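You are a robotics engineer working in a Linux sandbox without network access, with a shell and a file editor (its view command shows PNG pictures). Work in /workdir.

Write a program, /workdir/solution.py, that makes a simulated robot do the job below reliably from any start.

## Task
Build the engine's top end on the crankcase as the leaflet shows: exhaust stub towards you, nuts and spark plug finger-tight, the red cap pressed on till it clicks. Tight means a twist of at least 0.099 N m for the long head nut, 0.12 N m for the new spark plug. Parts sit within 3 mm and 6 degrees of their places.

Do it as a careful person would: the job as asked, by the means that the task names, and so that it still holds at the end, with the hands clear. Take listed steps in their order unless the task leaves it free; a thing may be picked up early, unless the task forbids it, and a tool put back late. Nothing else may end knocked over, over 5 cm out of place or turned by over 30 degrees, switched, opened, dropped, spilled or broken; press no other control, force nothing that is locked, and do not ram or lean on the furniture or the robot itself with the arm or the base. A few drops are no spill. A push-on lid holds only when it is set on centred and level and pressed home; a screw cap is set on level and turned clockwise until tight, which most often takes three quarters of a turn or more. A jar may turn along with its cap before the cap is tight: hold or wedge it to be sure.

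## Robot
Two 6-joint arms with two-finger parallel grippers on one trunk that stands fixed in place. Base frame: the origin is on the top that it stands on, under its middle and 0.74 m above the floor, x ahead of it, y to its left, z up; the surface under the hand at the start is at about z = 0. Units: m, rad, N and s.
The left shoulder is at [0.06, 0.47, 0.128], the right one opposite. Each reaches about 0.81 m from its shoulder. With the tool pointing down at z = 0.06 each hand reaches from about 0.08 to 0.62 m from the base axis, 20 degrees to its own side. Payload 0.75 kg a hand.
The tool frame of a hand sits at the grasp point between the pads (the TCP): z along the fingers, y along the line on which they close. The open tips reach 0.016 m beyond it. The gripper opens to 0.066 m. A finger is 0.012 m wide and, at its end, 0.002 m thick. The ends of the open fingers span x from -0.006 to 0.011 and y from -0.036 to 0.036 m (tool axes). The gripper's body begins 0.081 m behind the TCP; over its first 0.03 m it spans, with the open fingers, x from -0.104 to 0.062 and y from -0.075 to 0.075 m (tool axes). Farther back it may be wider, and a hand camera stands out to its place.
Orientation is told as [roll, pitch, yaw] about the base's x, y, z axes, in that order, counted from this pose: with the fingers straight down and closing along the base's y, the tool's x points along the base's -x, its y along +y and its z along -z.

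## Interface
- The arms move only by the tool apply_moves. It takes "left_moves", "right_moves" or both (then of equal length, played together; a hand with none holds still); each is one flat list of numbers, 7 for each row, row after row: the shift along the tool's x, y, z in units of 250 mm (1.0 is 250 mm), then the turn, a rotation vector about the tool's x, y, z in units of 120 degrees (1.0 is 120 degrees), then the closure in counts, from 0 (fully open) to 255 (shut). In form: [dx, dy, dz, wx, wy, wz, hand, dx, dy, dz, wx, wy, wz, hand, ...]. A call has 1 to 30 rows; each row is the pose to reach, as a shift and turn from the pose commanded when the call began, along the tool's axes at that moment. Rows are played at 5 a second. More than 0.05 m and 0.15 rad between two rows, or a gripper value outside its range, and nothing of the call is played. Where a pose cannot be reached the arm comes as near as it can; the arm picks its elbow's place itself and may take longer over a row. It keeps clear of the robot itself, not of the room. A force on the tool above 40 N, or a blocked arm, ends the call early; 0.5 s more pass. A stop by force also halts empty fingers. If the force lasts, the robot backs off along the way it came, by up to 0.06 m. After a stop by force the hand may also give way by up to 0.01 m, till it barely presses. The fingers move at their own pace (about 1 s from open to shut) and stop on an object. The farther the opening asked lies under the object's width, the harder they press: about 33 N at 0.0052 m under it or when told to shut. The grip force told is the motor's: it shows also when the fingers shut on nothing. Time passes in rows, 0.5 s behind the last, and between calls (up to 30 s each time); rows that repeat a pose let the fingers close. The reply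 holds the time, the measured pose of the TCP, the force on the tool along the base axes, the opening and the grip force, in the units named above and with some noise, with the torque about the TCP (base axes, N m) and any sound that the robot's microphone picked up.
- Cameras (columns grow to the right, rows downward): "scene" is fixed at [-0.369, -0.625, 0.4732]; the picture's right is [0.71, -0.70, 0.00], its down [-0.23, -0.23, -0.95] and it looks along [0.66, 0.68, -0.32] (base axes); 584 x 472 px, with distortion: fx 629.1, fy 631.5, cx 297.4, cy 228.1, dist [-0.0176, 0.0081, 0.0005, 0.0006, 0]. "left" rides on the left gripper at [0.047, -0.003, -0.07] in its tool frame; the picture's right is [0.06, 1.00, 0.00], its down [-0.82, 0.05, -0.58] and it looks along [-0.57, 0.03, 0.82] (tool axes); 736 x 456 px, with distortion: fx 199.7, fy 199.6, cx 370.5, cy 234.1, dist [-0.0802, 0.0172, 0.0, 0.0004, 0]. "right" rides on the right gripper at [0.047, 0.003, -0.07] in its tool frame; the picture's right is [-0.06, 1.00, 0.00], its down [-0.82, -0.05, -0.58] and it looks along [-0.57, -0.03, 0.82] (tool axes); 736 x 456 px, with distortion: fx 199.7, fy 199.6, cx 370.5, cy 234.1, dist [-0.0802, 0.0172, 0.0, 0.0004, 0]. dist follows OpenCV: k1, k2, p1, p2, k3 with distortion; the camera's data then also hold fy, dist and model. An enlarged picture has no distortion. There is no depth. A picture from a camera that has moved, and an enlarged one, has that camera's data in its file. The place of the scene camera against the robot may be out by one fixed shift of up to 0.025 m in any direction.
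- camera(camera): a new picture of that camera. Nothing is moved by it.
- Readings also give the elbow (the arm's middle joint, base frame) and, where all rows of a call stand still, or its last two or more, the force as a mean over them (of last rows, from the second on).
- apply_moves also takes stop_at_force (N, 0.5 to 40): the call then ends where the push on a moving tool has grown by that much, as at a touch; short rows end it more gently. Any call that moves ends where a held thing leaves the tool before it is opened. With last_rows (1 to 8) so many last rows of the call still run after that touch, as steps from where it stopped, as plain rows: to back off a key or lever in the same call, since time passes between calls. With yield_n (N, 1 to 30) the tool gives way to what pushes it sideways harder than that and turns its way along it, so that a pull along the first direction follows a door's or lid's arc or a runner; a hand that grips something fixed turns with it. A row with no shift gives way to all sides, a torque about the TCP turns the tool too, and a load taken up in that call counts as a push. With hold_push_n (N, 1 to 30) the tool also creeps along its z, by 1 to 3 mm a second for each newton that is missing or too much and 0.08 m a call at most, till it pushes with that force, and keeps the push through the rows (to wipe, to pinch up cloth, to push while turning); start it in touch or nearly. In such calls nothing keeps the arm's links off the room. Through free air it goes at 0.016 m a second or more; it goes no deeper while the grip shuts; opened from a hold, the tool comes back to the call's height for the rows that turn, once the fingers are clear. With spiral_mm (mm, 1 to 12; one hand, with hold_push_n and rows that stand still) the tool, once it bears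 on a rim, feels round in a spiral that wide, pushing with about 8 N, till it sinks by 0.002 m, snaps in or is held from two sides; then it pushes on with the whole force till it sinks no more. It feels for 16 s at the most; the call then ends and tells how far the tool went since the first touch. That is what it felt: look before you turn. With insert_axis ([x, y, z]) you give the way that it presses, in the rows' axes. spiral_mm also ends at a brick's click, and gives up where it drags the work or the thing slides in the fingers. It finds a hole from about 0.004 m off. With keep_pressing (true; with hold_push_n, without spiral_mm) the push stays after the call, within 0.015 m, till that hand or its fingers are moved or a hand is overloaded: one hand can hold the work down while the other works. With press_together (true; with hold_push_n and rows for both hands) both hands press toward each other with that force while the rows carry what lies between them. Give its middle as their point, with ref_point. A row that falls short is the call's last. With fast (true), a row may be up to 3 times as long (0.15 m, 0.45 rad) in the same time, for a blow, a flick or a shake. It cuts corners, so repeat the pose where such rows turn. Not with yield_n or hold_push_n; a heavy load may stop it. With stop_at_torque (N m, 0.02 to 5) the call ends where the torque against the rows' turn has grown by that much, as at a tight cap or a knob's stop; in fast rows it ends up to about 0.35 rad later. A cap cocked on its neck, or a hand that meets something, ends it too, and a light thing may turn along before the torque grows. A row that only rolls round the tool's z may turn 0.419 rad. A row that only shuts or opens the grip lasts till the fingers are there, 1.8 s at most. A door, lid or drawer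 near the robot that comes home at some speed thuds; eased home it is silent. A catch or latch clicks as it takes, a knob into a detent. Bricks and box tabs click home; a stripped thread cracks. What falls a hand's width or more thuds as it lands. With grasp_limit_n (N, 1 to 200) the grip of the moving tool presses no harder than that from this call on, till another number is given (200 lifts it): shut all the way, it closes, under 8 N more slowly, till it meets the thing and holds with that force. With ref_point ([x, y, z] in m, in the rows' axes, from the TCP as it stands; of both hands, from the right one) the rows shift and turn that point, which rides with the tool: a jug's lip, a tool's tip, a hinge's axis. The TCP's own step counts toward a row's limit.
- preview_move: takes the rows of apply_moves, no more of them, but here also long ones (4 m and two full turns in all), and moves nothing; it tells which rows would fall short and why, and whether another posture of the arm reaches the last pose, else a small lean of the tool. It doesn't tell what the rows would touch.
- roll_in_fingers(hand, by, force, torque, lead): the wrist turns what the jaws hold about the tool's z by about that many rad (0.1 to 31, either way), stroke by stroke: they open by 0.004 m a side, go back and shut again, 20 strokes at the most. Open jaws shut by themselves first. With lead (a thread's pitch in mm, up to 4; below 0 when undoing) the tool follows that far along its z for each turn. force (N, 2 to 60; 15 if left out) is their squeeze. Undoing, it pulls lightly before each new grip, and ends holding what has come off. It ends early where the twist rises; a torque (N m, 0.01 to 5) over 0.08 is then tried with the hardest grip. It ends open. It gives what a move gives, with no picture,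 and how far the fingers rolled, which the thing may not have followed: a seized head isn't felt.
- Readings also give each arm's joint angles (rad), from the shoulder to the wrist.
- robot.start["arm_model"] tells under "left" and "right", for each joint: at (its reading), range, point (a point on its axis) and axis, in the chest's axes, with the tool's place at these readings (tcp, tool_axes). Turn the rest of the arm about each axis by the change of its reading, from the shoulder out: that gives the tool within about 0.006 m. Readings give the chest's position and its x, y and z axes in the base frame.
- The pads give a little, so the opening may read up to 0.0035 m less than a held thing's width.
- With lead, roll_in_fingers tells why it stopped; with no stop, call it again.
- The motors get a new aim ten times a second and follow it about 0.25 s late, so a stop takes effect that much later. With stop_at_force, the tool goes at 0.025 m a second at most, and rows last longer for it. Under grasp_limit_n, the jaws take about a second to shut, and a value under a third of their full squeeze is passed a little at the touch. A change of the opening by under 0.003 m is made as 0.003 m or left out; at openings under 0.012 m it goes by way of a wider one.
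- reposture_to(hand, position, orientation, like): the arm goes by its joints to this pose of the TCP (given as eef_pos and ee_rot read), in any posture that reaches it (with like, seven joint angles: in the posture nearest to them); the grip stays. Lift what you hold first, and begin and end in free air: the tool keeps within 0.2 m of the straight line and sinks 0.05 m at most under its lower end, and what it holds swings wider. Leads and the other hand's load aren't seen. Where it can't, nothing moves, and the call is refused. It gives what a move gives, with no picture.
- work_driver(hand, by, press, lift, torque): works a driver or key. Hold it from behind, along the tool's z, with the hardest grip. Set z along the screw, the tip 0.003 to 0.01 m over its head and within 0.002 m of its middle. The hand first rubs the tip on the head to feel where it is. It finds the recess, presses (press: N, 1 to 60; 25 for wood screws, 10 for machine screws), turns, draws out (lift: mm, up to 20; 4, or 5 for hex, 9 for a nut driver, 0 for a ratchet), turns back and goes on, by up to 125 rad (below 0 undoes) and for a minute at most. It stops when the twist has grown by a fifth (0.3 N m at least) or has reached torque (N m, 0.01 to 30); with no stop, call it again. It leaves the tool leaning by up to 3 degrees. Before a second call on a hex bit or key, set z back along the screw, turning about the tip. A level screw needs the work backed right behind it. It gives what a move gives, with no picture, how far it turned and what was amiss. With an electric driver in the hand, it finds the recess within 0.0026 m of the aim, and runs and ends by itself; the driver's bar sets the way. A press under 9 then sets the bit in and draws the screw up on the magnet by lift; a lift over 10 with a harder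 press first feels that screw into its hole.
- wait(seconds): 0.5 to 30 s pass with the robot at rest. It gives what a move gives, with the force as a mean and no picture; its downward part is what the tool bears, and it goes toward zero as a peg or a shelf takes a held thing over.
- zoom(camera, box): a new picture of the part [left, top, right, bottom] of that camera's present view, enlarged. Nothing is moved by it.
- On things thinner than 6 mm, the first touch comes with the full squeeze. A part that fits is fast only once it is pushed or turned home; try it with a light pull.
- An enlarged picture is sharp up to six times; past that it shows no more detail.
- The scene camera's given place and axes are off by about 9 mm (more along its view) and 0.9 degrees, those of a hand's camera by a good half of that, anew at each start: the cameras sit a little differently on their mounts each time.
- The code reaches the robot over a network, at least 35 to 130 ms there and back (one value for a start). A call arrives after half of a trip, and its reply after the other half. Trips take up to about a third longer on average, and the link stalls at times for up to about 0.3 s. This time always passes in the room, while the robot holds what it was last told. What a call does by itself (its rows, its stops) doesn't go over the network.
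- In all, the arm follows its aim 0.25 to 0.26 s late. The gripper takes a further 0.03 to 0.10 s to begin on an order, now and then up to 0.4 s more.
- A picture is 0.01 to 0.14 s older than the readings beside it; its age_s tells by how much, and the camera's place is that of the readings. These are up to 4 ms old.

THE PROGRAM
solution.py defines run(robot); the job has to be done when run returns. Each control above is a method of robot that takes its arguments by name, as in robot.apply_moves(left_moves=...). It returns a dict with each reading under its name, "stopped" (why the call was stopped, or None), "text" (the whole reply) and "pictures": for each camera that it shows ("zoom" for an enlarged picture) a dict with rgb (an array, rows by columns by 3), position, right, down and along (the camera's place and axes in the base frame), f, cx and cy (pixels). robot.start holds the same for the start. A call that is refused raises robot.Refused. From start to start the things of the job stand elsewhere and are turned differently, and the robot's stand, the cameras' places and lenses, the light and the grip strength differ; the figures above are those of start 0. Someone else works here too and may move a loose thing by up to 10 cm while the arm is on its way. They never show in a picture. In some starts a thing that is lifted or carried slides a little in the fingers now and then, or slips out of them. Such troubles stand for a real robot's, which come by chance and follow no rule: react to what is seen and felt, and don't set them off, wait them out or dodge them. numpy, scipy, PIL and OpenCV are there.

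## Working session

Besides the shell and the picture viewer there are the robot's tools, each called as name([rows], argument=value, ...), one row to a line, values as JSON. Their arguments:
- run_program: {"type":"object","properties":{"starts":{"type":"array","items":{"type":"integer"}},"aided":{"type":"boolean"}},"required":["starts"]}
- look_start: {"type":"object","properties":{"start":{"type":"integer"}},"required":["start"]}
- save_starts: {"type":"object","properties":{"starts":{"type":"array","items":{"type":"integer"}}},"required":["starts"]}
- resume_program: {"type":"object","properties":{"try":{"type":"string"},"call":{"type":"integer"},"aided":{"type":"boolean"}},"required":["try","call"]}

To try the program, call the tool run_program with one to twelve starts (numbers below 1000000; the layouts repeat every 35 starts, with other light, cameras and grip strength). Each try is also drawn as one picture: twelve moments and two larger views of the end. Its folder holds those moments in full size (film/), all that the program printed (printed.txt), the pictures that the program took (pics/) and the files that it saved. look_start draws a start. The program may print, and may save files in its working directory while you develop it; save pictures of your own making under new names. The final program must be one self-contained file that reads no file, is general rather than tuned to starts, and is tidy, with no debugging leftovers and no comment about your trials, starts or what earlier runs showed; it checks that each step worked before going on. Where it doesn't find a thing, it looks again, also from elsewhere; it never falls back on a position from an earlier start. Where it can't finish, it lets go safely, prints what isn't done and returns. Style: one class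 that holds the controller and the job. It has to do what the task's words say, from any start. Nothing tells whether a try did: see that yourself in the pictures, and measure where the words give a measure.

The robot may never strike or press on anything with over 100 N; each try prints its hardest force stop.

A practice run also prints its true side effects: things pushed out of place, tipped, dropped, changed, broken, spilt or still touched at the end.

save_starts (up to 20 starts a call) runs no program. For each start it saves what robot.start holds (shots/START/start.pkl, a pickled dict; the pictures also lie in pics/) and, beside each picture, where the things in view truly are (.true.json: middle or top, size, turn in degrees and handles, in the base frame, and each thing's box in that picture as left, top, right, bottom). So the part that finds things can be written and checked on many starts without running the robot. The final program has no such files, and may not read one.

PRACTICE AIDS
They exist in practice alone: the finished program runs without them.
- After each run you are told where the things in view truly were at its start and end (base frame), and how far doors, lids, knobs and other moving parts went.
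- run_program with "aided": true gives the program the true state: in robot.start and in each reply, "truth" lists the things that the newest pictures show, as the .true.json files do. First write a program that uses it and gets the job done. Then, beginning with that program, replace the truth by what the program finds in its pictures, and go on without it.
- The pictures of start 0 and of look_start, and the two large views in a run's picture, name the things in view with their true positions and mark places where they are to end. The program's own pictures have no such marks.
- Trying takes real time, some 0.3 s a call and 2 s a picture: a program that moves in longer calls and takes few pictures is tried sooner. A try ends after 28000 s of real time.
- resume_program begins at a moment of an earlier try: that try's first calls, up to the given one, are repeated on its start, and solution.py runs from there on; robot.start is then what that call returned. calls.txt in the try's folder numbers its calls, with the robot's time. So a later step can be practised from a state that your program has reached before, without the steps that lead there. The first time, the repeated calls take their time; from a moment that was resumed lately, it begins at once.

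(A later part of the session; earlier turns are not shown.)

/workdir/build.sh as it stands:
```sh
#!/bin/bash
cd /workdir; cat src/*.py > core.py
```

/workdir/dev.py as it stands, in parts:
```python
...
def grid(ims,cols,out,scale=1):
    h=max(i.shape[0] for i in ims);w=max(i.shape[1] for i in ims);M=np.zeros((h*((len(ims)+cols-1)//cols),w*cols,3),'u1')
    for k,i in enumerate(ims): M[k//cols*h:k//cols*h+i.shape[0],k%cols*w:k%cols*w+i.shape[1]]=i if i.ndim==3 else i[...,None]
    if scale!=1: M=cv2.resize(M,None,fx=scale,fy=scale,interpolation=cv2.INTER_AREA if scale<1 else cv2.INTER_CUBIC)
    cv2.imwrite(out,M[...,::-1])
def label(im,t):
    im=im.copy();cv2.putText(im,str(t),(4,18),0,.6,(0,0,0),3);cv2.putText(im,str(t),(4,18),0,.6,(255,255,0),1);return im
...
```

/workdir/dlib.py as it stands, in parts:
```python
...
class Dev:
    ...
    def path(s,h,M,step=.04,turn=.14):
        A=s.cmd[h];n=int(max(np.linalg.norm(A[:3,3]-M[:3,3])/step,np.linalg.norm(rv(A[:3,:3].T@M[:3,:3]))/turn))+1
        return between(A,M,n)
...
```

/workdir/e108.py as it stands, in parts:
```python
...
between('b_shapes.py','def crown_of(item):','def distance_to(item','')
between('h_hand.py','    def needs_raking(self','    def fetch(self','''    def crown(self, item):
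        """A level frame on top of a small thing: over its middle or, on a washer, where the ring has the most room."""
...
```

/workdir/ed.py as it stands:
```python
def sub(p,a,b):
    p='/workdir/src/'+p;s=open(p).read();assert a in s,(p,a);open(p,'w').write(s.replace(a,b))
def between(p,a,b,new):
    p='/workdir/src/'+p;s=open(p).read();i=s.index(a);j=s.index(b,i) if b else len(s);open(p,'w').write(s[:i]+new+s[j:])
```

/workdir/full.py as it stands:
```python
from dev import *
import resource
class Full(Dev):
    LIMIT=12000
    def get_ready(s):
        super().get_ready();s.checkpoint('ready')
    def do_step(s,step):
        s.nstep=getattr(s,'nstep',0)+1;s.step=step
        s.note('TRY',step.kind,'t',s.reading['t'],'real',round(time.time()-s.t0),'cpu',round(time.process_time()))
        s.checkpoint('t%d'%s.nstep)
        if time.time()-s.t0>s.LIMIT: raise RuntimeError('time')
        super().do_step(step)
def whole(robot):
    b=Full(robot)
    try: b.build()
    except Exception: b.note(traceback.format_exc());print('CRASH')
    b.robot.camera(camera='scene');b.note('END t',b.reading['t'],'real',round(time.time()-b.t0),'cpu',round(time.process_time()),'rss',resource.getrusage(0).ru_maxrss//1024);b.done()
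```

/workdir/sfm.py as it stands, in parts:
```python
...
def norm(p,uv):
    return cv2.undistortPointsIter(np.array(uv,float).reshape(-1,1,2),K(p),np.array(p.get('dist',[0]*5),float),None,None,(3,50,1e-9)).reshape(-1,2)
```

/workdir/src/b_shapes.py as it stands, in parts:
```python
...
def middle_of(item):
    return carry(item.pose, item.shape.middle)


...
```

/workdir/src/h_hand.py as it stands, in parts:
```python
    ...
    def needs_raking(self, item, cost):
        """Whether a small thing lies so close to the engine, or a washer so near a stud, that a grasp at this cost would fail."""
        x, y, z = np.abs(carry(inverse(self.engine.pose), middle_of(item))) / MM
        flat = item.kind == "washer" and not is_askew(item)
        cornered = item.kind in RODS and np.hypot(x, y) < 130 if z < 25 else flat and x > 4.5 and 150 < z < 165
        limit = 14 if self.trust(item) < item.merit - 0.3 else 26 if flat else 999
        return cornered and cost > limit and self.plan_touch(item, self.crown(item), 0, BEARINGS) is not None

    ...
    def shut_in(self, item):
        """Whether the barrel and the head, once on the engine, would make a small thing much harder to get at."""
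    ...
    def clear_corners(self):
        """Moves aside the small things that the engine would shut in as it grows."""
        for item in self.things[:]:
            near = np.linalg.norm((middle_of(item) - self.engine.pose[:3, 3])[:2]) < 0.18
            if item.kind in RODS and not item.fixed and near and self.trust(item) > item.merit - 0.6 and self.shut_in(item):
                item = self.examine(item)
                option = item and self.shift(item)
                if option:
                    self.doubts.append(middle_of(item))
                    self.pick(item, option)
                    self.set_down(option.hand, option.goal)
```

```bash
cd /workdir && cat src/f_chart.py
```

```text
    # ---- finding the things ----

    @staticmethod
    def unblocked(picture, blockers):
        """A mask of the pixels that show neither the fingers nor anything high of the blockers."""
        mask = np.ones(picture.rgb.shape[:2], np.uint8)
        clouds = [carry(finger.pose, FINGER_BALLS[:, :3]) for finger in picture.fingers]
        for cloud in clouds + [carry(item.pose, solid) for item in blockers for solid in item.shape.solids]:
            ahead = cloud[unit(cloud - picture.pose[:3, 3]) @ picture.pose[:3, 2] > 0.2]
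            if len(ahead) > 2 and cloud[:, 2].max() > 12.5 * MM:
                cv2.fillConvexPoly(mask, cv2.convexHull(project(picture, ahead).astype(np.int32)), 0)
        return cv2.erode(mask, np.ones((3, 3), np.uint8))

    def chart(self, pictures, cell, height, blockers=()):
        """The bench from above: the cells' places, the logarithm of their colour over the bench's, and their edges' run."""
        x, y = np.meshgrid(np.arange(*BENCH_AREA[:2], cell), np.arange(*BENCH_AREA[2:], cell), indexing="ij")
        grid = np.stack([x, y, np.full(x.shape, height)], -1).astype(np.float32)
        total, weights = np.zeros(grid.shape, np.float32), np.full(x.shape, 1e-7, np.float32)
        for picture in pictures:
            clear = self.unblocked(picture, blockers)
            level = np.log(picture.rgb.astype(np.float32) + 6)
            bench = self.bench_mask(picture) & (clear > 0)
            if bench.sum() < 500:
                continue
            part = np.s_[:, slice(*np.searchsorted(y[0], picture.pose[1, 3] + np.array([-0.3, 0.3])))]
            rays = grid[part] - picture.pose[:3, 3].astype(np.float32)
            distance = np.linalg.norm(rays, axis=-1)
            pixels = project(picture, grid[part])
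            weight = sample(clear, pixels) * (rays @ picture.pose[:3, 2] > 0.4 * distance)
            weight = cv2.erode(weight.astype(np.float32), np.ones((3, 3))) * (rays[..., 2] / distance) ** 16 * (0.3 / distance) ** 2
            total[part] += sample(level - np.median(level[bench][::7], 0), pixels) * weight[..., None]
            weights[part] += weight
        colours, seen = total / weights[..., None], cv2.erode(np.float32(weights > 1e-4), np.ones((3, 3)))
        smooth = cv2.GaussianBlur(colours, (0, 0), 0.7)
        doubled = ((np.gradient(smooth, axis=0) + 1j * np.gradient(smooth, axis=1)) ** 2).sum(-1) * seen
        doubled /= np.abs(doubled) + 0.02
        return Record(grid=grid, cell=cell, colours=colours, seen=seen,
                      edges=cv2.GaussianBlur(np.float32(np.stack([doubled.real, doubled.imag], -1)), (0, 0), 0.7))

    @staticmethod
    def best_views(pictures, point, count):
        """The pictures that show a point most nearly from above."""
        def merit(picture):
            eye, pixel = picture.pose[:3, 3], project(picture, point)
            if (pixel < 25).any() or (pixel > picture.size - 25).any() or unit(point - eye) @ picture.pose[:3, 2] < 0.4:
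                return 0.0
            covered = any(hidden_by(finger, eye, point[None], 5 * MM)[0] for finger in picture.fingers)
            return 0.0 if covered else unit(eye - point)[2] ** 3 * picture.fx / np.linalg.norm(eye - point)
        return [picture for picture in sorted(pictures, key=merit, reverse=True)[:count] if merit(picture) > 0]

    @staticmethod
    def matches(chart, field, stencil, yaws, count, apart):
        """The places and turns at which a stencil (a function of the turn) best matches a field of the chart."""
        best, best_yaw = np.full(field.shape[:2], -1.0, np.float32), np.zeros(field.shape[:2])
        for yaw in yaws:
            template = stencil(yaw)
            half = len(template) // 2
            match = cv2.matchTemplate(cv2.copyMakeBorder(field, *[half] * 4, cv2.BORDER_CONSTANT), template, cv2.TM_CCORR)
            best_yaw[match > best] = yaw
            best = np.maximum(best, match)
        found = []
        for _ in range(count):
            i, j = np.unravel_index(best.argmax(), best.shape)
            found.append((best[i, j], chart.grid[i, j, :2].astype(float), best_yaw[i, j]))
            cv2.circle(best, (int(j), int(i)), int(apart / chart.cell), -1.0, -1)
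        return found

    def outline_matches(self, kind, chart, count):
        """Where a level thing's edges best match those of the chart."""
        height, depth, alike = (3, 0, 100) if kind == "washer" else LARGE[kind]
        edges = SHAPES[kind].edges
        edges = edges[(np.abs(edges[:, 2] / MM - height) < depth + 0.1) & (edges[:, 6] == 0)]
        half = int(np.linalg.norm(edges[:, :2], axis=1).max() / chart.cell) + 2

        def stencil(yaw):
            rows, columns = np.rint(edges[:, :3] @ about_z(yaw).T / chart.cell).astype(int).T[:2] + half
            across = 2 * (np.arctan2(edges[:, 4], edges[:, 3]) + yaw) + np.pi
            template = np.zeros((2 * half + 1, 2 * half + 1, 2), np.float32)
            np.add.at(template, (rows, columns), np.c_[np.cos(across), np.sin(across)] / len(edges))
            return template

        yaws = np.arange(0, 2 * np.pi / alike, min(0.07, 2.0 / half))
        return self.matches(chart, chart.edges, stencil, yaws, count, min(0.04, SHAPES[kind].radius))

    @staticmethod
    def draw(canvas, item, corner, cell, value, solids=slice(None)):
        """Paints a thing, as seen from above, on a chart's field."""
        for solid in item.shape.solids[solids]:
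            spots = (carry(item.pose, solid)[:, 1::-1] - corner[1::-1]) / cell
            cv2.fillConvexPoly(canvas, cv2.convexHull(np.rint(spots * 16).astype(np.int32)), value, shift=4)
        return canvas

    def patch_matches(self, kind, lying, chart, field, count):
        """Where a small thing's outline is best filled by a field of the chart, with nothing round it."""
        half = int((SHAPES[kind].radius + 5 * MM) / chart.cell)

        def stencil(yaw):
            item = thing(kind, frame(axes=about_z(yaw) @ about_y(lying * np.pi / 2)) @ frame(-SHAPES[kind].middle))
            inside = self.draw(np.zeros((2 * half + 1,) * 2, np.float32), item, np.full(2, -half * chart.cell), chart.cell, 1.0)
            around = cv2.dilate(inside, np.ones((7, 7))) - cv2.dilate(inside, np.ones((3, 3)))
            return inside / inside.sum() - around / around.sum()

        yaws = np.arange(0, np.pi * (1 + (kind == "plug")), np.pi / 18) if lying else [0.0]
        return self.matches(chart, field, stencil, yaws, count, 0.014)

    def ground(self, points):
        """The height of the bench, the crankcase's plate or the board under the points."""
        heights = np.zeros(len(points))
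        for item in self.things:
            if item.kind in ("crankcase", "board"):
                extent = item.shape.solids[0].max(0)
                heights[(np.abs(carry(inverse(item.pose), points)[:, :2]) < extent[:2]).all(1)] = extent[2]
        return heights

    def resting(self, kind, place, yaw, lying=False, roll=0.0):
        """A small thing as it comes to rest with its middle over a place."""
        edges, options = SHAPES[kind].edges, []
        for pitch in np.radians(np.arange(-30, 31, 2) if lying else [0]):
            axes = about_z(yaw) @ about_y(lying * np.pi / 2 + pitch) @ about_z(roll)
            pose = frame([*place, 0], axes) @ frame(-SHAPES[kind].middle)
            points = carry(pose, edges[:, :3])
            lift = (self.ground(points) - points[:, 2] + lying * np.abs(edges[:, 6])).max()
            weight = carry(pose, SHAPES[kind].middle * (0.75 if kind == "plug" else 1))[2]
            options.append((lift + weight + 4 * MM * abs(pitch), shifted(pose, lift * UP)))
        return thing(kind, min(options, key=lambda option: option[0])[1])

    @staticmethod
    def play_of(item, shift):
        """How far a resting thing may be off, given how far its place may be."""
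        if is_askew(item):
            return freedom([shift] * 3, [1.5 * shift] * 3) if item.kind in LARGE else freedom([shift, shift, 0.5], [3 * shift] * 3)
        if is_upright(item):
            return freedom([shift, shift, min(shift, 1)], [0, 0, 0 if item.kind in ("dowel", "washer", "cap") else 1.5 * shift])
        axis = item.pose[:3, 2]
        level = unit(np.cross(UP, axis))
        leaning = 1 + 2 * (abs(axis[2]) > 0.05)
        return freedom([shift, shift, min(shift, 1)], [2 * leaning * (item.kind in ("nut", "plug")), leaning, 2 * shift],
                       np.c_[axis, level, np.cross(axis, level)])

    def best_fit(self, rivals, pictures, shift=3):
        """Of several guesses at a thing, the one that the pictures bear out best."""
        views = self.best_views(pictures, middle_of(rivals[0]), 3)
        for item in rivals:
            others = [other for other in self.things
                      if np.linalg.norm(middle_of(other) - middle_of(item)) < other.shape.radius + 0.1]
            item.support = self.fit(item, views, self.play_of(item, shift), 2 * shift * MM, others) if views else 0.29
            item.support -= 0.3 * is_on_edge(item)
            item.pose = shifted(item.pose, max(-carry(item.pose, item.shape.points)[:, 2].min(), 0) * UP)
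        return max(rivals, key=lambda item: item.support)

    def find_fixtures(self, pictures):
        """Finds the crankcase and the leaflet, which stay where they are."""
        self.things = self.things[:3]
        for kind in ("leaflet", "crankcase"):
            _, place, yaw = self.outline_matches(kind, self.chart(pictures, 2 * MM, LARGE[kind][0] * MM), 1)[0]
            self.things.append(thing(kind, frame([*place, 0], about_z(yaw + np.pi * (np.cos(yaw) < 0))), fixed=True))
        leaflet, self.engine = self.things[-2:]
        self.wall = carry(leaflet.pose, leaflet.shape.points)[:, 0].max() - 0.02
        support = self.fit(self.engine, self.best_views(pictures, middle_of(self.engine), 6), freedom([3, 3, 0], [0, 0, 3]), 6 * MM)
        self.note("engine", support, self.engine.pose[:3, 3], self.engine.pose[1, 0])
        if support < 0.3:
            raise RuntimeError("the crankcase was not found")

    def is_taken(self, item):
        """Whether a thing would lie in another one, or a small one over another."""
        middle = middle_of(item)
        return any(distance_to(other, middle[None])[0] < {"board": -3, "crankcase": 0.5, "head": -1}.get(other.kind, 3) * MM
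                   or other.kind in RODS and np.linalg.norm((middle_of(other) - middle)[:2]) < 8 * MM for other in self.things)

    def stub_likeness(self, barrel, pictures):
        """How much the place of the exhaust stub has the colour of the barrel's top."""
        stub = carry(barrel.pose, np.array([(x, y, 45) for x in (-52, -58, -64) for y in (-6, 0, 6)]) * MM)
        top = carry(barrel.pose, np.c_[circle(30), np.full(75, 70)] * MM)
        likeness = [0.0]
        for picture in self.best_views(pictures, stub[4], 4):
            shown = ~hidden_by(thing("barrel", barrel.pose @ frame(axes=about_z(np.pi))), picture.pose[:3, 3], stub)
            if shown.any():
                tints = [self.tint(sample(picture.rgb, project(picture, points)[None]))[0] for points in (stub[shown], top)]
                likeness += [*np.exp(-np.sum((tints[0] - np.median(tints[1], 0)) ** 2, -1) / 0.15 ** 2)]
        return np.mean(likeness)

    def has_own_colour(self, item, pictures):
        """Whether a gasket, washer or dowel shows the colour of its kind; the other things need no such test."""
        if item.kind not in COLOUR_RINGS or not pictures:
            return bool(pictures)
        ring = carry(item.pose, COLOUR_RINGS[item.kind] * MM)
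        if is_on_edge(item):
            ring = carry(item.pose, prism(circle(8), 1.5, 1.5) * MM)
            ring = ring[ring[:, 2] > middle_of(item)[2] + 5 * MM]
        tints = np.concatenate([self.tint(sample(picture.rgb, project(picture, ring)[None]))[0] - self.arms[picture.hand].bench_tint
                                for picture in pictures])
        self.note("colour", item.kind, np.percentile(tints @ [1, -1], [50, 85]).round(2), np.median(np.linalg.norm(tints - STEEL_TINT, axis=1)).round(2))
        if item.kind == "dowel":
            return np.median(np.linalg.norm(tints - STEEL_TINT, axis=1)) < 0.36
        if item.kind == "washer":
            self.note("  yellow", np.mean((tints @ [1, -1] > 0.43)).round(2), np.mean((tints @ [1, -1] > 0.43) & (tints[:, 0] < 0.62)).round(2), np.median(tints, 0).round(2))
            return np.mean((tints @ [1, -1] > 0.43) & (tints[:, 0] < 0.62)) > 0.15
        return (np.median(tints @ [1, -1]) > 0.43) == (item.kind == "head gasket")

    def find_level(self, kind, pictures):
        """A large thing that stands level on the bench, the board or its holder, or None."""
        raised = 15 * MM * (kind in GASKETS)
        chart = self.chart(pictures, 2 * MM, LARGE[kind][0] * MM + raised, self.things)
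        for match, place, yaw in self.outline_matches(kind, chart, 3):
            yaws = yaw + np.arange(0, 2 * np.pi, {"board": np.pi, "barrel": np.pi / 2}.get(kind, 2 * np.pi))
            feet = {raised, self.ground(np.array([[*place, 0]]))[0] * (kind != "board")}
            rivals = [thing(kind, frame([*place, foot], about_z(turned))) for turned in yaws for foot in feet]
            if match < 0.3 or self.is_taken(rivals[0]):
                continue
            item = self.best_fit(rivals, pictures)
            if kind == "barrel":
                self.note("stub", [(round(rival.support, 2), round(self.stub_likeness(rival, pictures), 2)) for rival in rivals])
                item = max(rivals, key=lambda rival: rival.support + 0.3 * self.stub_likeness(rival, pictures))
            self.note(kind, round(match, 2), round(item.support, 2), item.pose[:3, 3])
            if item.support > 0.25 and self.has_own_colour(item, self.best_views(pictures, middle_of(item), 3)):
                return item
        return None

    def unexplained_edges(self, picture):
        """The run of those edges in a picture that belong to no known thing, as complex numbers of twice their angle."""
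        smooth = cv2.GaussianBlur(np.log(picture.rgb.astype(np.float32) + 14), (0, 0), 1.2)
        doubled = ((np.gradient(smooth, axis=1) + 1j * np.gradient(smooth, axis=0)) ** 2).sum(-1)
        doubled /= np.abs(doubled) + 0.003
        mask = self.unblocked(picture, [item for item in self.things if item.shape.height > 0.19 or item.kind == "arm base"])
        for item in self.things:
            if len(item.shape.edges):
                for pixel in project(picture, self.visible_edges(item, picture, self.near(item, picture), 0)[0]):
                    cv2.circle(mask, pixel.astype(int), 3, 0, -1)
        parts = cv2.GaussianBlur(np.float32(np.stack([doubled.real, doubled.imag], -1) * mask[..., None]), (0, 0), 2.5)
        return np.pad(parts[1:-1, 1:-1], ((1, 1), (1, 1), (0, 0))) @ np.complex64([1, 1j])

    @staticmethod
    def edge_merits(edges, places, turns, pictures, fields):
        """How well edge points, put in each of many poses, run along the edges of the pictures."""
< truncated lines 235-317 >
... 3] > 12 * MM and not is_askew(item):
                holders = [thing("holder", item.pose @ frame(-15 * MM * UP, about_z(yaw))) for yaw in (0, np.pi / 2)]
                self.things.append(self.best_fit(holders, pictures, 1))

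    def oddness(self, chart):
        """How much each cell's colour differs from that of the bench, board or plate round it."""
        levels = self.ground(chart.grid.reshape(-1, 3)).reshape(chart.seen.shape)
        odd = np.zeros(chart.colours.shape, np.float32)
        for level in np.unique(levels):
            inner = (cv2.erode(np.uint8(levels == level), np.ones((3, 3) if level else (7, 7), np.uint8)) * chart.seen) > 0
            if inner.any():
                usual = np.median(chart.colours[inner], 0)
                plain = np.float32(inner & ((chart.colours - usual).std(-1) < 0.08))[..., None]
                local = cv2.blur((chart.colours - usual) * plain, (25, 25)) / (cv2.blur(plain, (25, 25))[..., None] + 0.02)
                odd[inner] = (chart.colours - usual - local)[inner]
        return odd

    def covered(self, chart):
        """The chart's cells that are unseen or show a thing already found."""
        known = 1 - chart.seen
        for item in self.things:
            self.draw(known, item, chart.grid[0, 0], chart.cell, 1.0, slice(item.kind in ("crankcase", "board"), None))
        return cv2.dilate(known, np.ones((3, 3))) > 0

    def find_foreign(self, chart, odd):
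        """Takes whatever else is large for an obstacle, and for a tall one where it stands as far back as the leaflet."""
        marked = np.uint8(((odd.std(-1) > 0.07) | (odd.mean(-1) > 0.5)) & (odd.mean(-1) > -0.4) & ~self.covered(chart))
        marked = cv2.morphologyEx(cv2.morphologyEx(marked, cv2.MORPH_CLOSE, np.ones((3, 3))), cv2.MORPH_OPEN, np.ones((9, 9)))
        count, labels = cv2.connectedComponents(marked)
        for label in range(1, count):
            cells = np.ascontiguousarray(chart.grid[labels == label][:, :2] / MM, np.float32)
            outline = cv2.convexHull(cells)[:, 0]
            if 1400 < len(cells) > 0.5 * cv2.contourArea(outline):
                self.things.append(thing("foreign", frame(), shape([prism(outline, 0, 200 if cells[:, 0].min() > 450 else 30)])))

    @staticmethod
    def without_streaks(field):
        """A field less all in it that is longer than a dowel."""
        streaks = []
        for angle in BEARINGS[:12]:
            reach = np.rint(12 * np.array([np.cos(angle), np.sin(angle)])).astype(int)
            stroke = cv2.line(np.zeros((25, 25), np.uint8), 12 - reach, 12 + reach, 1)
            streaks.append(cv2.morphologyEx(field, cv2.MORPH_OPEN, stroke))
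        return field - np.max(streaks, 0)

    def stances(self, kind, place, yaw, lying):
        """The ways in which a small thing may rest at a place, upright or along a line; a step is no washer on edge."""
        if not lying:
            return [self.resting(kind, place, yaw + turned) for turned in (0, np.pi / 6)[:1 + (kind in ("nut", "plug"))]]
        if kind == "washer" and np.ptp(self.ground(np.pad(place + circle(0.01), ((0, 0), (0, 1))))) > 0:
            return []
        return [self.resting(kind, place, yaw + turned, True, np.pi / 2) for turned in (0, np.pi)[:1 + (kind in ("plug", "cap"))]]

    def likeness(self, kind, chart, odd):
        """How much each cell of the chart looks like a small thing of a kind."""
        tint, ground = (colours[..., ::2] - colours[..., 1:2] for colours in (chart.colours, chart.colours - odd))
        contrast = np.maximum(np.linalg.norm(ground - STEEL_TINT, axis=-1), 0.25)
        steel = 1.5 - 1.8 * np.linalg.norm(tint - STEEL_TINT, axis=-1) / contrast
        if kind == "dowel":
            field = self.without_streaks(np.float32(np.maximum(-odd.mean(-1) / 0.55, np.clip(steel, 0, 1))))
        elif kind == "washer":
            field = odd.std(-1) / np.where(np.linalg.norm(ground - WOOD_TINT, axis=-1) < 0.15, 0.03, 0.12)
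        else:
            field = 2 * tint[..., 0] - 1.6 if kind == "cap" else steel
        return np.float32(np.where(self.covered(chart), 0.1 if kind == "dowel" else 0.3, np.clip(field, 0, 1)))

    def perches(self, pictures):
        """The places off the ground where a washer may lie: on the board's pegs and on the fins of the fitted head."""
        places = []
        for item in self.things:
            if item.kind == "board":
                places += [item.pose @ frame(np.array([*peg, 19]) * MM) for peg in PEGS]
            for level in (17, 30) if item.kind == "head" and item.fixed else ():
                chart = self.chart(pictures, 1 * MM, item.pose[2, 3] + (level + 3) * MM)
                chart.edges *= np.linalg.norm(chart.grid - item.pose[:3, 3], axis=-1, keepdims=True) < 0.07
                for match, place, _ in self.outline_matches("washer", chart, 8):
                    pose = frame([*place, item.pose[2, 3] + level * MM])
                    x, y, _ = np.abs(carry(inverse(item.pose), pose[:3, 3])) / MM
                    free = max(x, y) < 42 and np.hypot(x - 28, y - 28) > 9 and np.hypot(x, y) > 7
                    self.note("perch", level, round(match, 2), round(x), round(y), free)
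                    if match > 0.25 and free and (y < 19) == (level > 20):
                        places.append(pose)
        return places

    def find_small(self, kind, pictures, chart, odd, earlier):
        """Adds the places where a small thing of a kind may be to the spares."""
        field = self.likeness(kind, chart, odd)
        perches = self.perches(pictures) if kind == "washer" else []
        guesses = [(0.5, [thing(kind, pose)]) for pose in perches]
        guesses += [(0.4, [thing(kind, item.pose)]) for item in earlier if item.kind == kind]
        for lying in (False, True):
            patches = self.patch_matches(kind, lying, chart, field, self.missing(kind) + 4 + 10 * (kind == "washer"))
            guesses += [(match, self.stances(kind, place, yaw, lying)) for match, place, yaw in patches
                        if match > 0.2 and all(np.linalg.norm(place - perch[:2, 3]) > 0.011 for perch in perches)]
        for match, rivals in filter(lambda guess: guess[1], guesses):
            item = self.best_fit(rivals, pictures)
            views = self.best_views(pictures, middle_of(item), 2)
            item.merit = item.support + 0.5 * match - 0.15 * (is_upright(item) and kind in ("plug", "cap"))
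            item.merit -= 0.3 * (abs(middle_of(item)[1]) > 0.41 or not -0.02 < middle_of(item)[0] < 0.6)
            item.merit -= 0.3 * (bool(views) and not self.has_own_colour(item, views))
            self.spares.append(item)

    def missing(self, kind):
        return STOCK[kind] - sum(item.kind == kind for item in self.things)

    def accept_spares(self, least):
        """Takes the likeliest spares for known things, as far as such things are missing and their merit is enough."""
        spares, self.spares = sorted(self.spares, key=lambda item: -item.merit), []
        for item in spares:
            if not self.is_taken(item):
                (self.things if self.missing(item.kind) > 0 and item.merit > least else self.spares).append(item)

    def stations_over(self, place, hands=None):
        """The arms and joint readings that have a camera as nearly over a place as one can get, each with its effort."""
        place, options = np.array(place[:2], float), []
        for hand in hands or sorted(SIDE, key=lambda hand: -SIDE[hand] * place[1]):
            for back in np.arange(0, 0.16, 0.03):
                station = place + back * unit([0.25, 0.2 * SIDE[hand]] - place)
                for height in (0.31, 0.35):
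                    for azimuth in np.arange(0, 2 * np.pi, np.pi / 8):
                        axes = about_z(azimuth) @ about_y(0.87) @ POINT_DOWN
                        q = self.reach(hand, frame([*station, height] - axes @ self.arms[hand].mount[:3, 3], axes))
                        if q is not None and self.gaps(hand, q, FULL_OPENING).min() > 2.5 * TRAVEL_GAP:
                            options.append((np.abs(q - self.told_joints(hand)).sum() + 50 * height, hand, q))
                if options:
                    return options
        return options

    def hover_over(self, place, hands=None):
        """Brings a camera over a place; tells whose it is."""
        options = self.stations_over(place, hands)
        if not options:
            raise RuntimeError("no camera gets over a place on the bench")
        _, hand, q = min(options, key=lambda option: option[0])
        self.set_opening(hand, FULL_OPENING)
        self.travel(hand, q)
        return hand

    def look_down(self, hand):
        """An enlarged picture of the bench round the place under a camera."""
        view = self.view(hand)
        corner = np.clip(project(view, view.pose[:3, 3] - UP) - view.size * [0.25, 0.29], 0, view.size / 2)
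        return self.picture(hand, [*corner, *(corner + view.size / 2)])

    def inspect_bench(self, shift=(0, 0)):
        return [self.look_down(self.hover_over(np.add(shift, (x, y)), [hand]))
                for hand, rows in (("left", (0.49, 0.33, 0.17)), ("right", (-0.33, -0.16, 0.01)))
                for k, y in enumerate(rows) for x in (0.12, 0.29, 0.46)[::(-1) ** k]]

    def take_stock(self, pictures=None):
        """Finds all loose things anew, and last of its size one that has fallen, which till then may lie on the studs."""
        if self.fallen is not None and self.fallen.kind in LARGE:
            self.things.append(thing(self.fallen.kind, shifted(self.engine.pose, STUD_TOP * MM * UP)))
        pictures = pictures or self.inspect_bench(self.dice.uniform(-0.04, 0.04, 2))
        if self.fallen is not None:
            pictures += [self.look_down(self.hover_over(middle_of(self.fallen)[:2] + aside))
                         for aside in [np.zeros(2), *circle(0.075)[::5]]]
        earlier = [item for item in self.things if not item.fixed]
        self.things, self.spares = [item for item in self.things if item.fixed], []
        for kind in sorted(STOCK, key=lambda kind: self.fallen is not None and self.fallen.kind == kind):
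            if self.missing(kind) and kind in LARGE:
                self.find_large(kind, pictures)
        chart = self.chart(pictures, 1 * MM, 9 * MM, [item for item in self.things if item.kind != "board"])
        odd = self.oddness(chart)
        self.find_foreign(chart, odd)
        for kind in STOCK:
            if self.missing(kind) and kind not in LARGE:
                self.find_small(kind, pictures, chart, odd, earlier)
                self.accept_spares(0.68)
        self.accept_spares(0.3)
        [self.note("  found", item.kind, any(item is other for other in self.things), round(item.merit, 2), round(item.support, 2), is_upright(item), middle_of(item)) for item in self.things + self.spares if not item.fixed and item.merit > 0.3]

    def forget(self, item):
        self.things = [other for other in self.things if other is not item]

    def leaning_washer(self, place, picture):
        """The washer that best fits a picture with one side of its rim on the ground at a place."""
        def leaning(middle, axes):
            pose = frame(middle, axes) @ frame(-SHAPES["washer"].middle)
            foot = min(carry(pose, SHAPES["washer"].points), key=lambda point: point[2])
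            sight = middle - picture.pose[:3, 3]
            return thing("washer", shifted(pose, sight * (self.ground(foot[None])[0] - foot[2]) / sight[2]))

        rivals = [leaning(place, about_z(azimuth) @ about_y(tilt)) for tilt in (0.35, 0.75) for azimuth in BEARINGS[::3]]
        for shift in (4, 2):
            self.best_fit(rivals, [picture], shift)
            rivals.sort(key=lambda rival: -rival.support)
            rivals = [leaning(middle_of(rival), rival.pose[:3, :3]) for rival in rivals[:5]]
        best = self.best_fit(rivals, [picture], 1)
        self.note("leaning", [round(rival.support, 2) for rival in rivals], best.pose[:3, 2].round(2))
        best.support *= best.support > 0.45 and not is_on_edge(best)
        return best

    def examine(self, item):
        """A thing as a close look from above shows it, or None where it is not there."""
        place = middle_of(item)
        hand = self.hover_over(place)
        picture = self.close_up(hand, carry(item.pose, item.shape.points), 12 * MM)
        self.forget(item)
        rivals = [item]
        perched = item.kind == "washer" and item.pose[2, 3] > 15 * MM
        if item.kind in RODS and not perched:
            yaw = np.arctan2(item.pose[1, 2], item.pose[0, 2])
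            rivals += self.stances(item.kind, place[:2], yaw, False)
            for turned in np.arange(0, np.pi, np.pi / 6) if item.kind in ("dowel", "washer") else [0] * (not is_upright(item)):
                rivals += self.stances(item.kind, place[:2], yaw + turned, True)
            if item.kind in ("nut", "plug"):
                rivals += [thing(item.kind, pose) for pose in turned_about(item.pose, 18)[1:3]]
        poses = [rival.pose for rival in rivals]
        best = self.best_fit(rivals, [picture], 2)
        if best.support < 0.55:
            again = [thing(item.kind, rival.pose) for rival in rivals] + [thing(item.kind, pose) for pose in poses]
            best = max(best, self.best_fit(again, [picture], 3.5), key=lambda rival: rival.support)
        if item.kind == "washer" and not perched and best.support < 0.55:
            best = max(best, self.leaning_washer(place, picture), key=lambda rival: rival.support)
        best.merit = item.merit
        self.note("examine", item.kind, [round(rival.support, 2) for rival in rivals + [best]], is_upright(best), middle_of(best))
        self.show(picture, [best])
        if best.support < 0.3 or not self.has_own_colour(best, [picture]):
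            return None
        self.things.append(best)
        return best

    def trust(self, item):
        """How well a thing was seen, less the times that it could not be taken up there."""
        return item.merit - 0.25 * sum(np.linalg.norm(middle_of(item) - place) < 0.012 for place in self.doubts)

    def locate(self, kind):
        """A loose thing of a kind, seen just now from close by."""
        for attempt in range(4):
            if attempt:
                self.take_stock()
            loose = [item for item in self.things + self.spares
                     if item.kind == kind and not item.fixed and (kind in LARGE or item.merit > 0.4 - 0.1 * attempt)]
            for item in sorted(loose, key=self.trust, reverse=True)[:5 if attempt else 1]:
                self.spares = [other for other in self.spares if other is not item]
                found = self.examine(item) if self.stations_over(middle_of(item)) else None
                if found is not None:
                    return found
        raise RuntimeError(f"no loose {kind} was found")
```

```bash
cd /workdir && ls runs/048_start509/pics | grep png | wc -l; head -5 runs/048_start509/calls.txt | cut -c1-200; grep -n -i "zoom\|camera" runs/048_start509/calls.txt | sed -n 45,140p | cut -c1-90 | awk '{printf "%s | ", $0} END {print ""}' | cut -c1-3000; cat ms.py; cat mont.py
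```

```text
463
1 1.2 s apply_moves
2 3.6 s apply_moves
3 4.8 s apply_moves
4 4.9 s camera
5 6.5 s apply_moves
97:97 147.7 s zoom | 99:99 149.5 s zoom | 101:101 151.2 s zoom | 103:103 153.1 s zoom | 105:105 185.6 s zoom | 108:108 193.6 s zoom | 110:110 196.3 s zoom | 117:117 201.5 s zoom | 121:121 208.8 s zoom | 122:122 209.0 s zoom | 125:125 212.3 s zoom | 126:126 212.4 s zoom | 130:130 215.0 s zoom | 138:138 232.8 s zoom | 150:150 247.6 s zoom | 155:155 259.9 s zoom | 158:158 267.3 s zoom | 160:160 270.6 s zoom | 164:164 273.3 s zoom | 168:168 282.7 s zoom | 169:169 282.8 s zoom | 175:175 287.0 s zoom | 176:176 287.1 s zoom | 184:184 292.9 s zoom | 191:191 307.5 s zoom | 202:202 321.6 s zoom | 207:207 333.1 s zoom | 210:210 337.3 s zoom | 212:212 340.3 s zoom | 216:216 343.0 s zoom | 220:220 357.3 s zoom | 221:221 357.6 s zoom | 225:225 361.6 s zoom | 236:236 372.5 s zoom | 237:237 372.6 s zoom | 240:240 381.8 s zoom | 243:243 388.6 s zoom | 245:245 389.9 s zoom | 252:252 395.5 s zoom | 256:256 412.6 s zoom | 257:257 412.9 s zoom | 266:266 420.7 s zoom | 279:279 435.2 s zoom | 280:280 435.3 s zoom | 284:284 445.2 s zoom | 287:287 451.5 s zoom | 289:289 454.6 s zoom | 297:297 460.6 s zoom | 301:301 467.4 s zoom | 302:302 467.6 s zoom | 307:307 471.1 s zoom | 308:308 471.2 s zoom | 313:313 474.6 s zoom | 320:320 485.6 s zoom | 329:329 495.7 s zoom | 334:334 507.3 s zoom | 337:337 533.6 s zoom | 344:344 544.0 s zoom | 347:347 573.8 s zoom | 359:359 596.6 s zoom | 361:361 598.4 s zoom | 363:363 599.9 s zoom | 365:365 601.4 s zoom | 367:367 603.2 s zoom | 369:369 605.2 s zoom | 371:371 606.7 s zoom | 373:373 608.5 s zoom | 375:375 610.1 s zoom | 379:379 618.2 s zoom | 381:381 620.2 s zoom | 383:383 622.4 s zoom | 385:385 623.9 s zoom | 387:387 625.7 s zoom | 389:389 627.4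 s zoom | 391:391 629.2 s zoom | 393:393 630.7 s zoom | 395:395 633.5 s zoom | 398:398 655.2 s zoom | 401:401 689.6 s zoom | 411:411 712.4 s zoom | 413:413 715.0 s zoom | 415:415 716.8 s zoom | 417:417 718.3 s zoom | 419:419 719.9 s zoom | 421:421 721.9 s zoom | 423:423 723.5 s zoom | 425:425 725.2 s zoom | 427:427 726.8 s zoom | 430:430 733.9 s zoom | 432:432 735.8 s zoom | 434:434 737.8 s zoom | 436:436 739.3 s zoom | 438:438 741.1 s zoom | 440:440 742.8 s zoom | 442:442 744.6 s zoom | 444:444 746.3 s zoom | 
"""ms.py cols scale RUN:ids RUN:ids ... (overlay if there; ids with r suffix = raw)"""
from dev import *
import sys
ims=[]
for a in sys.argv[3:]:
    run,ids=a.split(':')
    if '_' not in run: run=os.environ.get('R','031')+'_start'+run
    for i in ids.split(','):
        raw=i.endswith('r');i=int(i.rstrip('r'));f=f'/workdir/runs/{run}/o/%04d.jpg'%i
        ims.append(label(cv2.imread(f)[...,::-1] if os.path.exists(f) and not raw else pics(run,[i])[i].rgb,'%d%s%s'%(i,' '*18,run.split('start')[1])))
grid(ims,int(sys.argv[1]),'/workdir/v/a.png',float(sys.argv[2]))
import sys
from PIL import Image, ImageDraw
def mont(files,out,cols=2,scale=1.0,label=True):
    ims=[Image.open(f).convert('RGB') for f in files]
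    ims=[i.resize((int(i.width*scale),int(i.height*scale)),Image.LANCZOS) for i in ims]
    w=max(i.width for i in ims);h=max(i.height for i in ims)
    rows=(len(ims)+cols-1)//cols
    M=Image.new('RGB',(w*cols,h*rows))
    for k,i in enumerate(ims):
        if label:
            d=ImageDraw.Draw(i); t='/'.join(files[k].split('/')[-3::2]); d.rectangle([0,0,6*len(t)+4,12],fill=(0,0,0)); d.text((2,0),t,fill=(255,255,0))
        M.paste(i,((k%cols)*w,(k//cols)*h))
    M.save(out)
if __name__=='__main__':
    mont(sys.argv[4:],sys.argv[1],int(sys.argv[2]),float(sys.argv[3]))
```

```bash
cd /workdir && ls runs/048_start509/pics | grep png | sort -n | sed -n 100,260p | tr '\n' ' ' | cut -c1-3500; cat dev.py | head -80
```

```text
350_zoom.png 358_zoom.png 367_zoom.png 372_zoom.png 376_zoom.png 383_zoom.png 387_zoom.png 400_zoom.png 402_zoom.png 404_zoom.png 406_zoom.png 408_zoom.png 410_zoom.png 412_zoom.png 414_zoom.png 416_zoom.png 420_zoom.png 422_zoom.png 424_zoom.png 426_zoom.png 428_zoom.png 430_zoom.png 433_zoom.png 435_zoom.png 437_zoom.png 440_zoom.png 444_zoom.png 454_zoom.png 456_zoom.png 458_zoom.png 460_zoom.png 462_zoom.png 465_zoom.png 467_zoom.png 469_zoom.png 471_zoom.png 474_zoom.png 476_zoom.png 478_zoom.png 480_zoom.png 482_zoom.png 484_zoom.png 486_zoom.png 488_zoom.png 490_zoom.png 493_zoom.png 496_zoom.png 499_zoom.png 510_zoom.png 512_zoom.png 514_zoom.png 516_zoom.png 518_zoom.png 520_zoom.png 522_zoom.png 524_zoom.png 526_zoom.png 529_zoom.png 531_zoom.png 534_zoom.png 536_zoom.png 538_zoom.png 540_zoom.png 542_zoom.png 544_zoom.png 546_zoom.png 549_zoom.png 553_zoom.png 568_zoom.png 570_zoom.png 572_zoom.png 574_zoom.png 576_zoom.png 578_zoom.png 580_zoom.png 582_zoom.png 584_zoom.png 588_zoom.png 590_zoom.png 592_zoom.png 594_zoom.png 596_zoom.png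 598_zoom.png 600_zoom.png 602_zoom.png 604_zoom.png 607_zoom.png 611_zoom.png 628_zoom.png 630_zoom.png 632_zoom.png 634_zoom.png 636_zoom.png 638_zoom.png 640_zoom.png 642_zoom.png 645_zoom.png 648_zoom.png 650_zoom.png 652_zoom.png 654_zoom.png 656_zoom.png 658_zoom.png 660_zoom.png 662_zoom.png 664_zoom.png 666_zoom.png 669_zoom.png 674_zoom.png 687_zoom.png 689_zoom.png 691_zoom.png 693_zoom.png 695_zoom.png 697_zoom.png 699_zoom.png 701_zoom.png 703_zoom.png 707_zoom.png 710_zoom.png 712_zoom.png 714_zoom.png 716_zoom.png 718_zoom.png 720_zoom.png 722_zoom.png 724_zoom.png 727_zoom.png 730_zoom.png 745_zoom.png 747_zoom.png 749_zoom.png 751_zoom.png 753_zoom.png 755_zoom.png 757_zoom.png 759_zoom.png 761_zoom.png 764_zoom.png 766_zoom.png 768_zoom.png 770_zoom.png 772_zoom.png 774_zoom.png 776_zoom.png 778_zoom.png 780_zoom.png 784_zoom.png 788_zoom.png 790_zoom.png 796_zoom.png 801_zoom.png 814_zoom.png 819_zoom.png 821_zoom.png 832_zoom.png 837_zoom.png 847_zoom.png 851_zoom.png 853_zoom.png 860_zoom.png 
"""dev harness: logs calls/pictures, saves state for resume"""
import os; os.environ.setdefault('OMP_NUM_THREADS','1'); os.environ.setdefault('OPENBLAS_NUM_THREADS','1')
import pickle,time,copy,glob,traceback,numpy as np,cv2
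cv2.setNumThreads(1)
from core import *
np.set_printoptions(precision=4,suppress=True,linewidth=200,legacy='1.25')
class Tap:
    def __init__(s,robot,base=0): s.r=robot;s.start=robot.start;s.Refused=robot.Refused;s.calls=[];s.n=base;s.f=open('calls_full.txt','w')
    def __getattr__(s,name):
        fn=getattr(s.r,name)
        def call(**k):
            s.n+=1;r=fn(**k)
            s.calls.append(dict(name=name,n=s.n,args=k,reply={x:y for x,y in r.items() if x!='pictures'}))
            extra=[l for l in r['text'].split('\n') if not l.startswith(('left_','right_','chest','t:','left joints','right joints'))]
            if name not in('camera','zoom'): print(s.n,name,{x:y for x,y in k.items() if not x.endswith('_moves')},r.get('t'),extra,file=s.f,flush=True)
            return r
        return call
class Dev(EngineBuilder):
    def __init__(s,robot,state=None):
        s.logf=open('log.txt','w');s.t0=time.time();s.npic=0;s.tag='';os.makedirs('p',exist_ok=True)
        tap=Tap(robot)
        if state:
            d=pickle.load(open(state,'rb'));tap.n=d.pop('n');s.__dict__.update(d);s.robot=tap
            if 't' in robot.start: s.reading=robot.start
            if not hasattr(s,'things'):
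                s.things=[thing("mast", frame())] + [thing("arm base", frame(shoulder_of(hand) * [1, 1, 0])) for hand in SIDE]
                for a in s.arms.values(): a.grip=None;a.lag=np.zeros((2,6))
            for t in s.things+[x for a in s.arms.values() for x in (a.held,a.grip) if x is not None]:
                if t.kind in SHAPES: t.shape=SHAPES[t.kind]
            s.resumed=True
        else: super().__init__(tap)
    def note(s,*a): print('[%d p%d]'%(s.robot.n,s.npic),*a,file=s.logf,flush=True)
    def picture(s,hand,box=None):
        p=super().picture(hand,box);s.npic+=1;p.id=s.npic;p.tag=s.tag;p.call=s.robot.n;p.tool=s.tool(hand);p.toldtool=s.told_pose(hand)
        m=copy.copy(p);m.rgb=None;pickle.dump(m,open('p/%04d.pkl'%s.npic,'wb'));return p
    def show(s,p,items):
        os.makedirs('o',exist_ok=True);cv2.imwrite('o/%04d.jpg'%p.id,label(overlay(s,p,items,[o for o in s.near(items[0],p) if not(o.fixed and items[0].kind=='studs')]),'%d %s'%(p.id,items[0].kind))[...,::-1])
    def checkpoint(s,name):
        d={k:v for k,v in s.__dict__.items() if k not in('robot','logf','t0','npic','tag')};d['n']=s.robot.n
        d['reading']={k:v for k,v in s.reading.items() if k!='pictures'}
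        pickle.dump(d,open('state_%s.pkl'%name,'wb'));s.note('CHECKPOINT',name,'call',s.robot.n)
    def done(s): pickle.dump(s.robot.calls,open('calls.pkl','wb'));s.note('done')
def pics(run,ids=None):
    """logged pictures of a run, by id"""
    F=sorted([f for f in glob.glob(f'/workdir/runs/{run}/pics/*.png')],key=lambda f:int(f.split('/')[-1].split('_')[0]))
    M=sorted(glob.glob(f'/workdir/runs/{run}/p/*.pkl'));F=[f for f in F if '/000_' not in f and 'scene' not in f];F=F[max(0,len(F)-len(M)):];out={}
    for i,(f,m) in enumerate(zip(F,M),1):
        if ids is None or i in ids:
            p=pickle.load(open(m,'rb'));p.rgb=cv2.imread(f)[...,::-1].copy();p.file=f;out[i]=p
    return out
class Off(EngineBuilder):
    """offline object from a checkpoint"""
    def __init__(s,run,name):
        s.__dict__.update(pickle.load(open(f'/workdir/runs/{run}/state_{name}.pkl','rb')))
    def note(s,*a): print(*a)
def grid(ims,cols,out,scale=1):
    h=max(i.shape[0] for i in ims);w=max(i.shape[1] for i in ims);M=np.zeros((h*((len(ims)+cols-1)//cols),w*cols,3),'u1')
    for k,i in enumerate(ims): M[k//cols*h:k//cols*h+i.shape[0],k%cols*w:k%cols*w+i.shape[1]]=i if i.ndim==3 else i[...,None]
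    if scale!=1: M=cv2.resize(M,None,fx=scale,fy=scale,interpolation=cv2.INTER_AREA if scale<1 else cv2.INTER_CUBIC)
    cv2.imwrite(out,M[...,::-1])
def label(im,t):
    im=im.copy();cv2.putText(im,str(t),(4,18),0,.6,(0,0,0),3);cv2.putText(im,str(t),(4,18),0,.6,(255,255,0),1);return im
def view_pose(b,hand,eye,target,down=0.0):
    """tool pose with the camera at eye, target along tool z (tilted by down)"""
    eye=np.array(eye,float);z=unit(np.array(target)-eye);best=None;q0=b.told_joints(hand)
    for r in np.radians(np.arange(0,360,10)):
        x=unit(np.cross([0.01,1,0.02],z));R=np.c_[x,np.cross(z,x),z]@about_z(r)@about_y(down)
        T=frame(eye-R@b.arms[hand].mount[:3,3],R);q=joints_at(hand,T)
        bad=np.linalg.norm(tool_at(hand,q)[:3,3]-T[:3,3])*1000+100*np.maximum(0,np.maximum(q-JOINT_HIGH,JOINT_LOW-q)).sum()
        low=min(carry(T,[[-.104,.04,-.09],[-.104,-.04,-.09],[.062,0,-.09],[0,.075,-.09],[0,-.075,-.09],[0,0,.016]])[:,2])
        c=bad+.05*abs(q[5])+50*max(0,.05-low)
        if best is None or c<best[0]: best=(c,T)
    return best
def ray(p,uv):
    d=np.array([(uv[0]-p.cx)/p.fx,(uv[1]-p.cy)/p.fy,1.])
    if p.dist is not None: d[:2]=cv2.undistortPoints(np.array([[uv]],float),np.array([[p.fx,0,p.cx],[0,p.fy,p.cy],[0,0,1]]),np.array(p.dist,float))[0,0]
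    return p.pose[:3,3],unit(p.pose[:3,:3]@d)
def tri(obs):
    A=0;B=0;R=[ray(p,uv) for p,uv in obs]
    for o,d in R: M=np.eye(3)-np.outer(d,d);A=A+M;B=B+M@o
```

```bash
cd /workdir && cat > mz.py <<'EOF'
"""mz.py RUN cols scale n,n,n : montage of a final run's pictures by file number"""
from dev import *
import sys
ims=[label(cv2.imread(glob.glob(f'/workdir/runs/{sys.argv[1]}/pics/{int(n):03d}_*.png')[0])[...,::-1],n) for n in sys.argv[4].split(',')]
grid(ims,int(sys.argv[2]),'/workdir/v/a.png',float(sys.argv[3]))
EOF
python mz.py 048_start509 4 0.5 372,376,383,387,440,444,496,499,549,553,607,611,669,674,727,730,784,788,790,796
```

```text
(no output)
```

View /workdir/v/a.png

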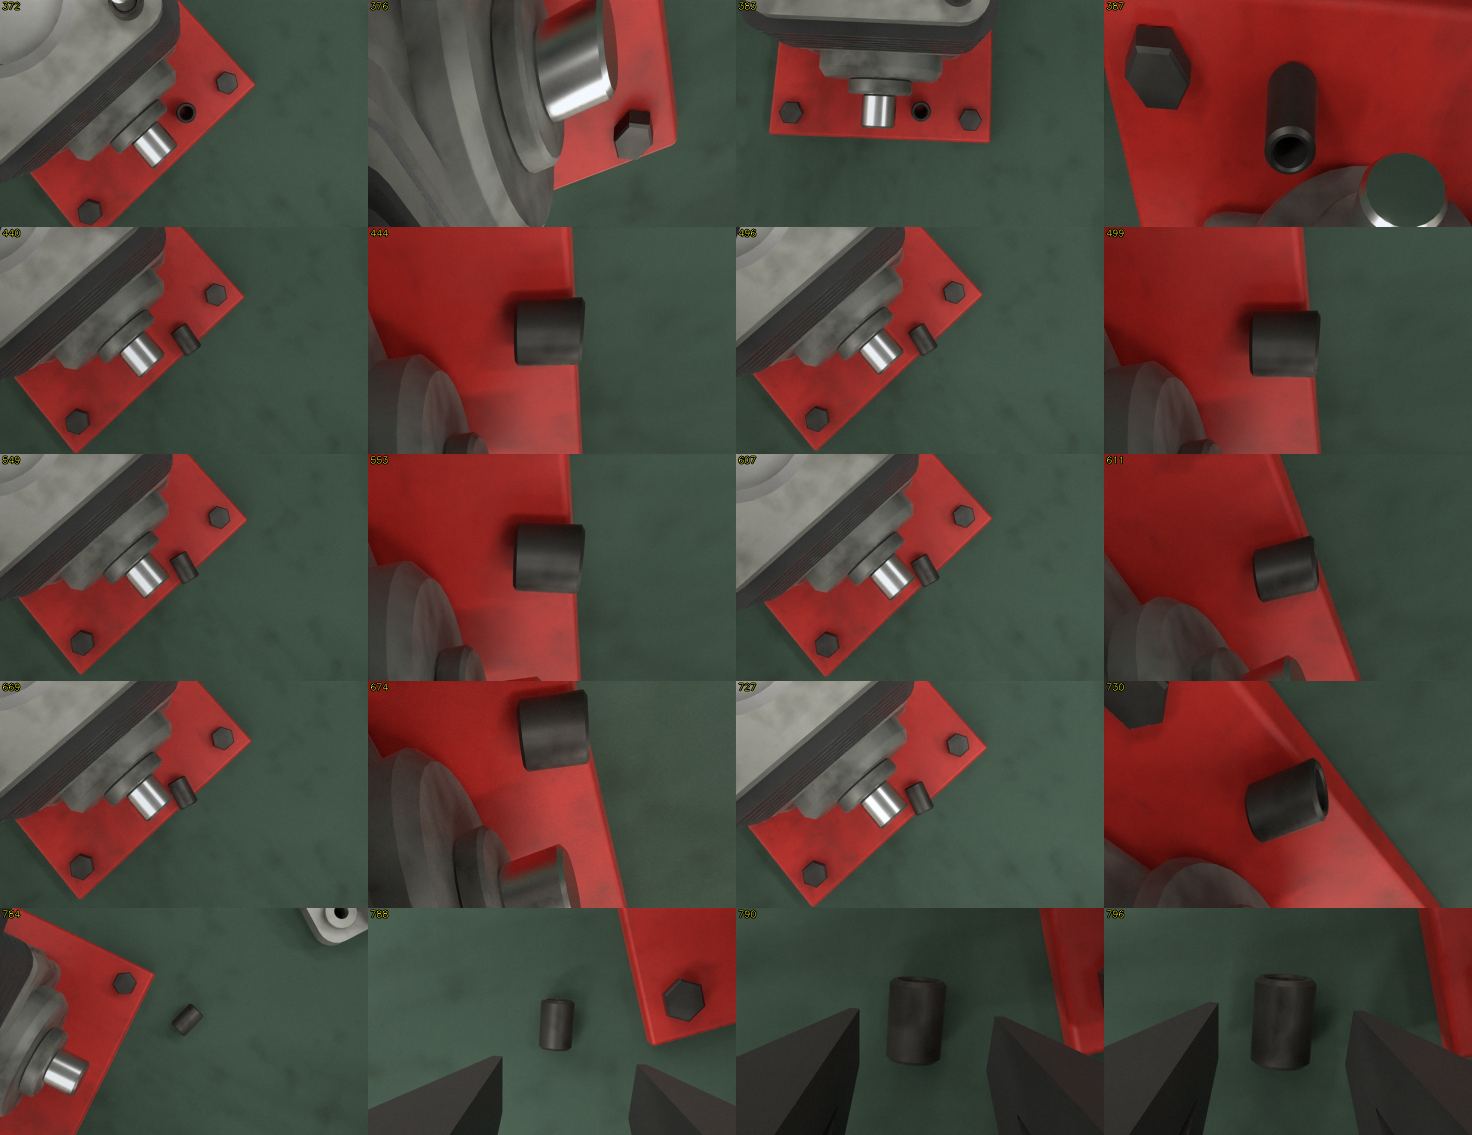

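```bash
cd /workdir && cat > e109.py <<'EOF'
from ed import *
sub('f_chart.py','''    def trust(self, item):
        """How well a thing was seen, less the times that it could not be taken up there."""
        return item.merit - 0.25 * sum(np.linalg.norm(middle_of(item) - place) < 0.012 for place in self.doubts)
''','''    def tries_at(self, item):
        """How often a hand has set out for a thing at this place without taking it up."""
        return sum(np.linalg.norm(middle_of(item) - place) < 0.012 for place in self.doubts)

    def trust(self, item):
        return item.merit - 0.25 * self.tries_at(item)
''')
sub('h_hand.py','limit = 14 if self.trust(item) < item.merit - 0.3 else 26 if flat else 999','limit = 14 if self.tries_at(item) % 3 != 1 else 26 if flat else 999')
sub('h_hand.py','and near and self.trust(item) > item.merit - 0.6 and self.shut_in(item)','and near and self.tries_at(item) < 3 and self.shut_in(item)')
EOF
PYTHONPATH=. python e109.py && ./build.sh && python strip.py && cat > solution.py <<'EOF'
import sys
sys.path.insert(0, '/workdir')
from full import whole
def run(robot):
    whole(robot)
EOF
python -c "import full" && df -h /workdir | tail -1
```

```text
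lines 2433 longest 132 classes ['EngineBuilder']
unknown set()
unknown attrs set()
/dev/vda        252G   14G   68G  17% /
```

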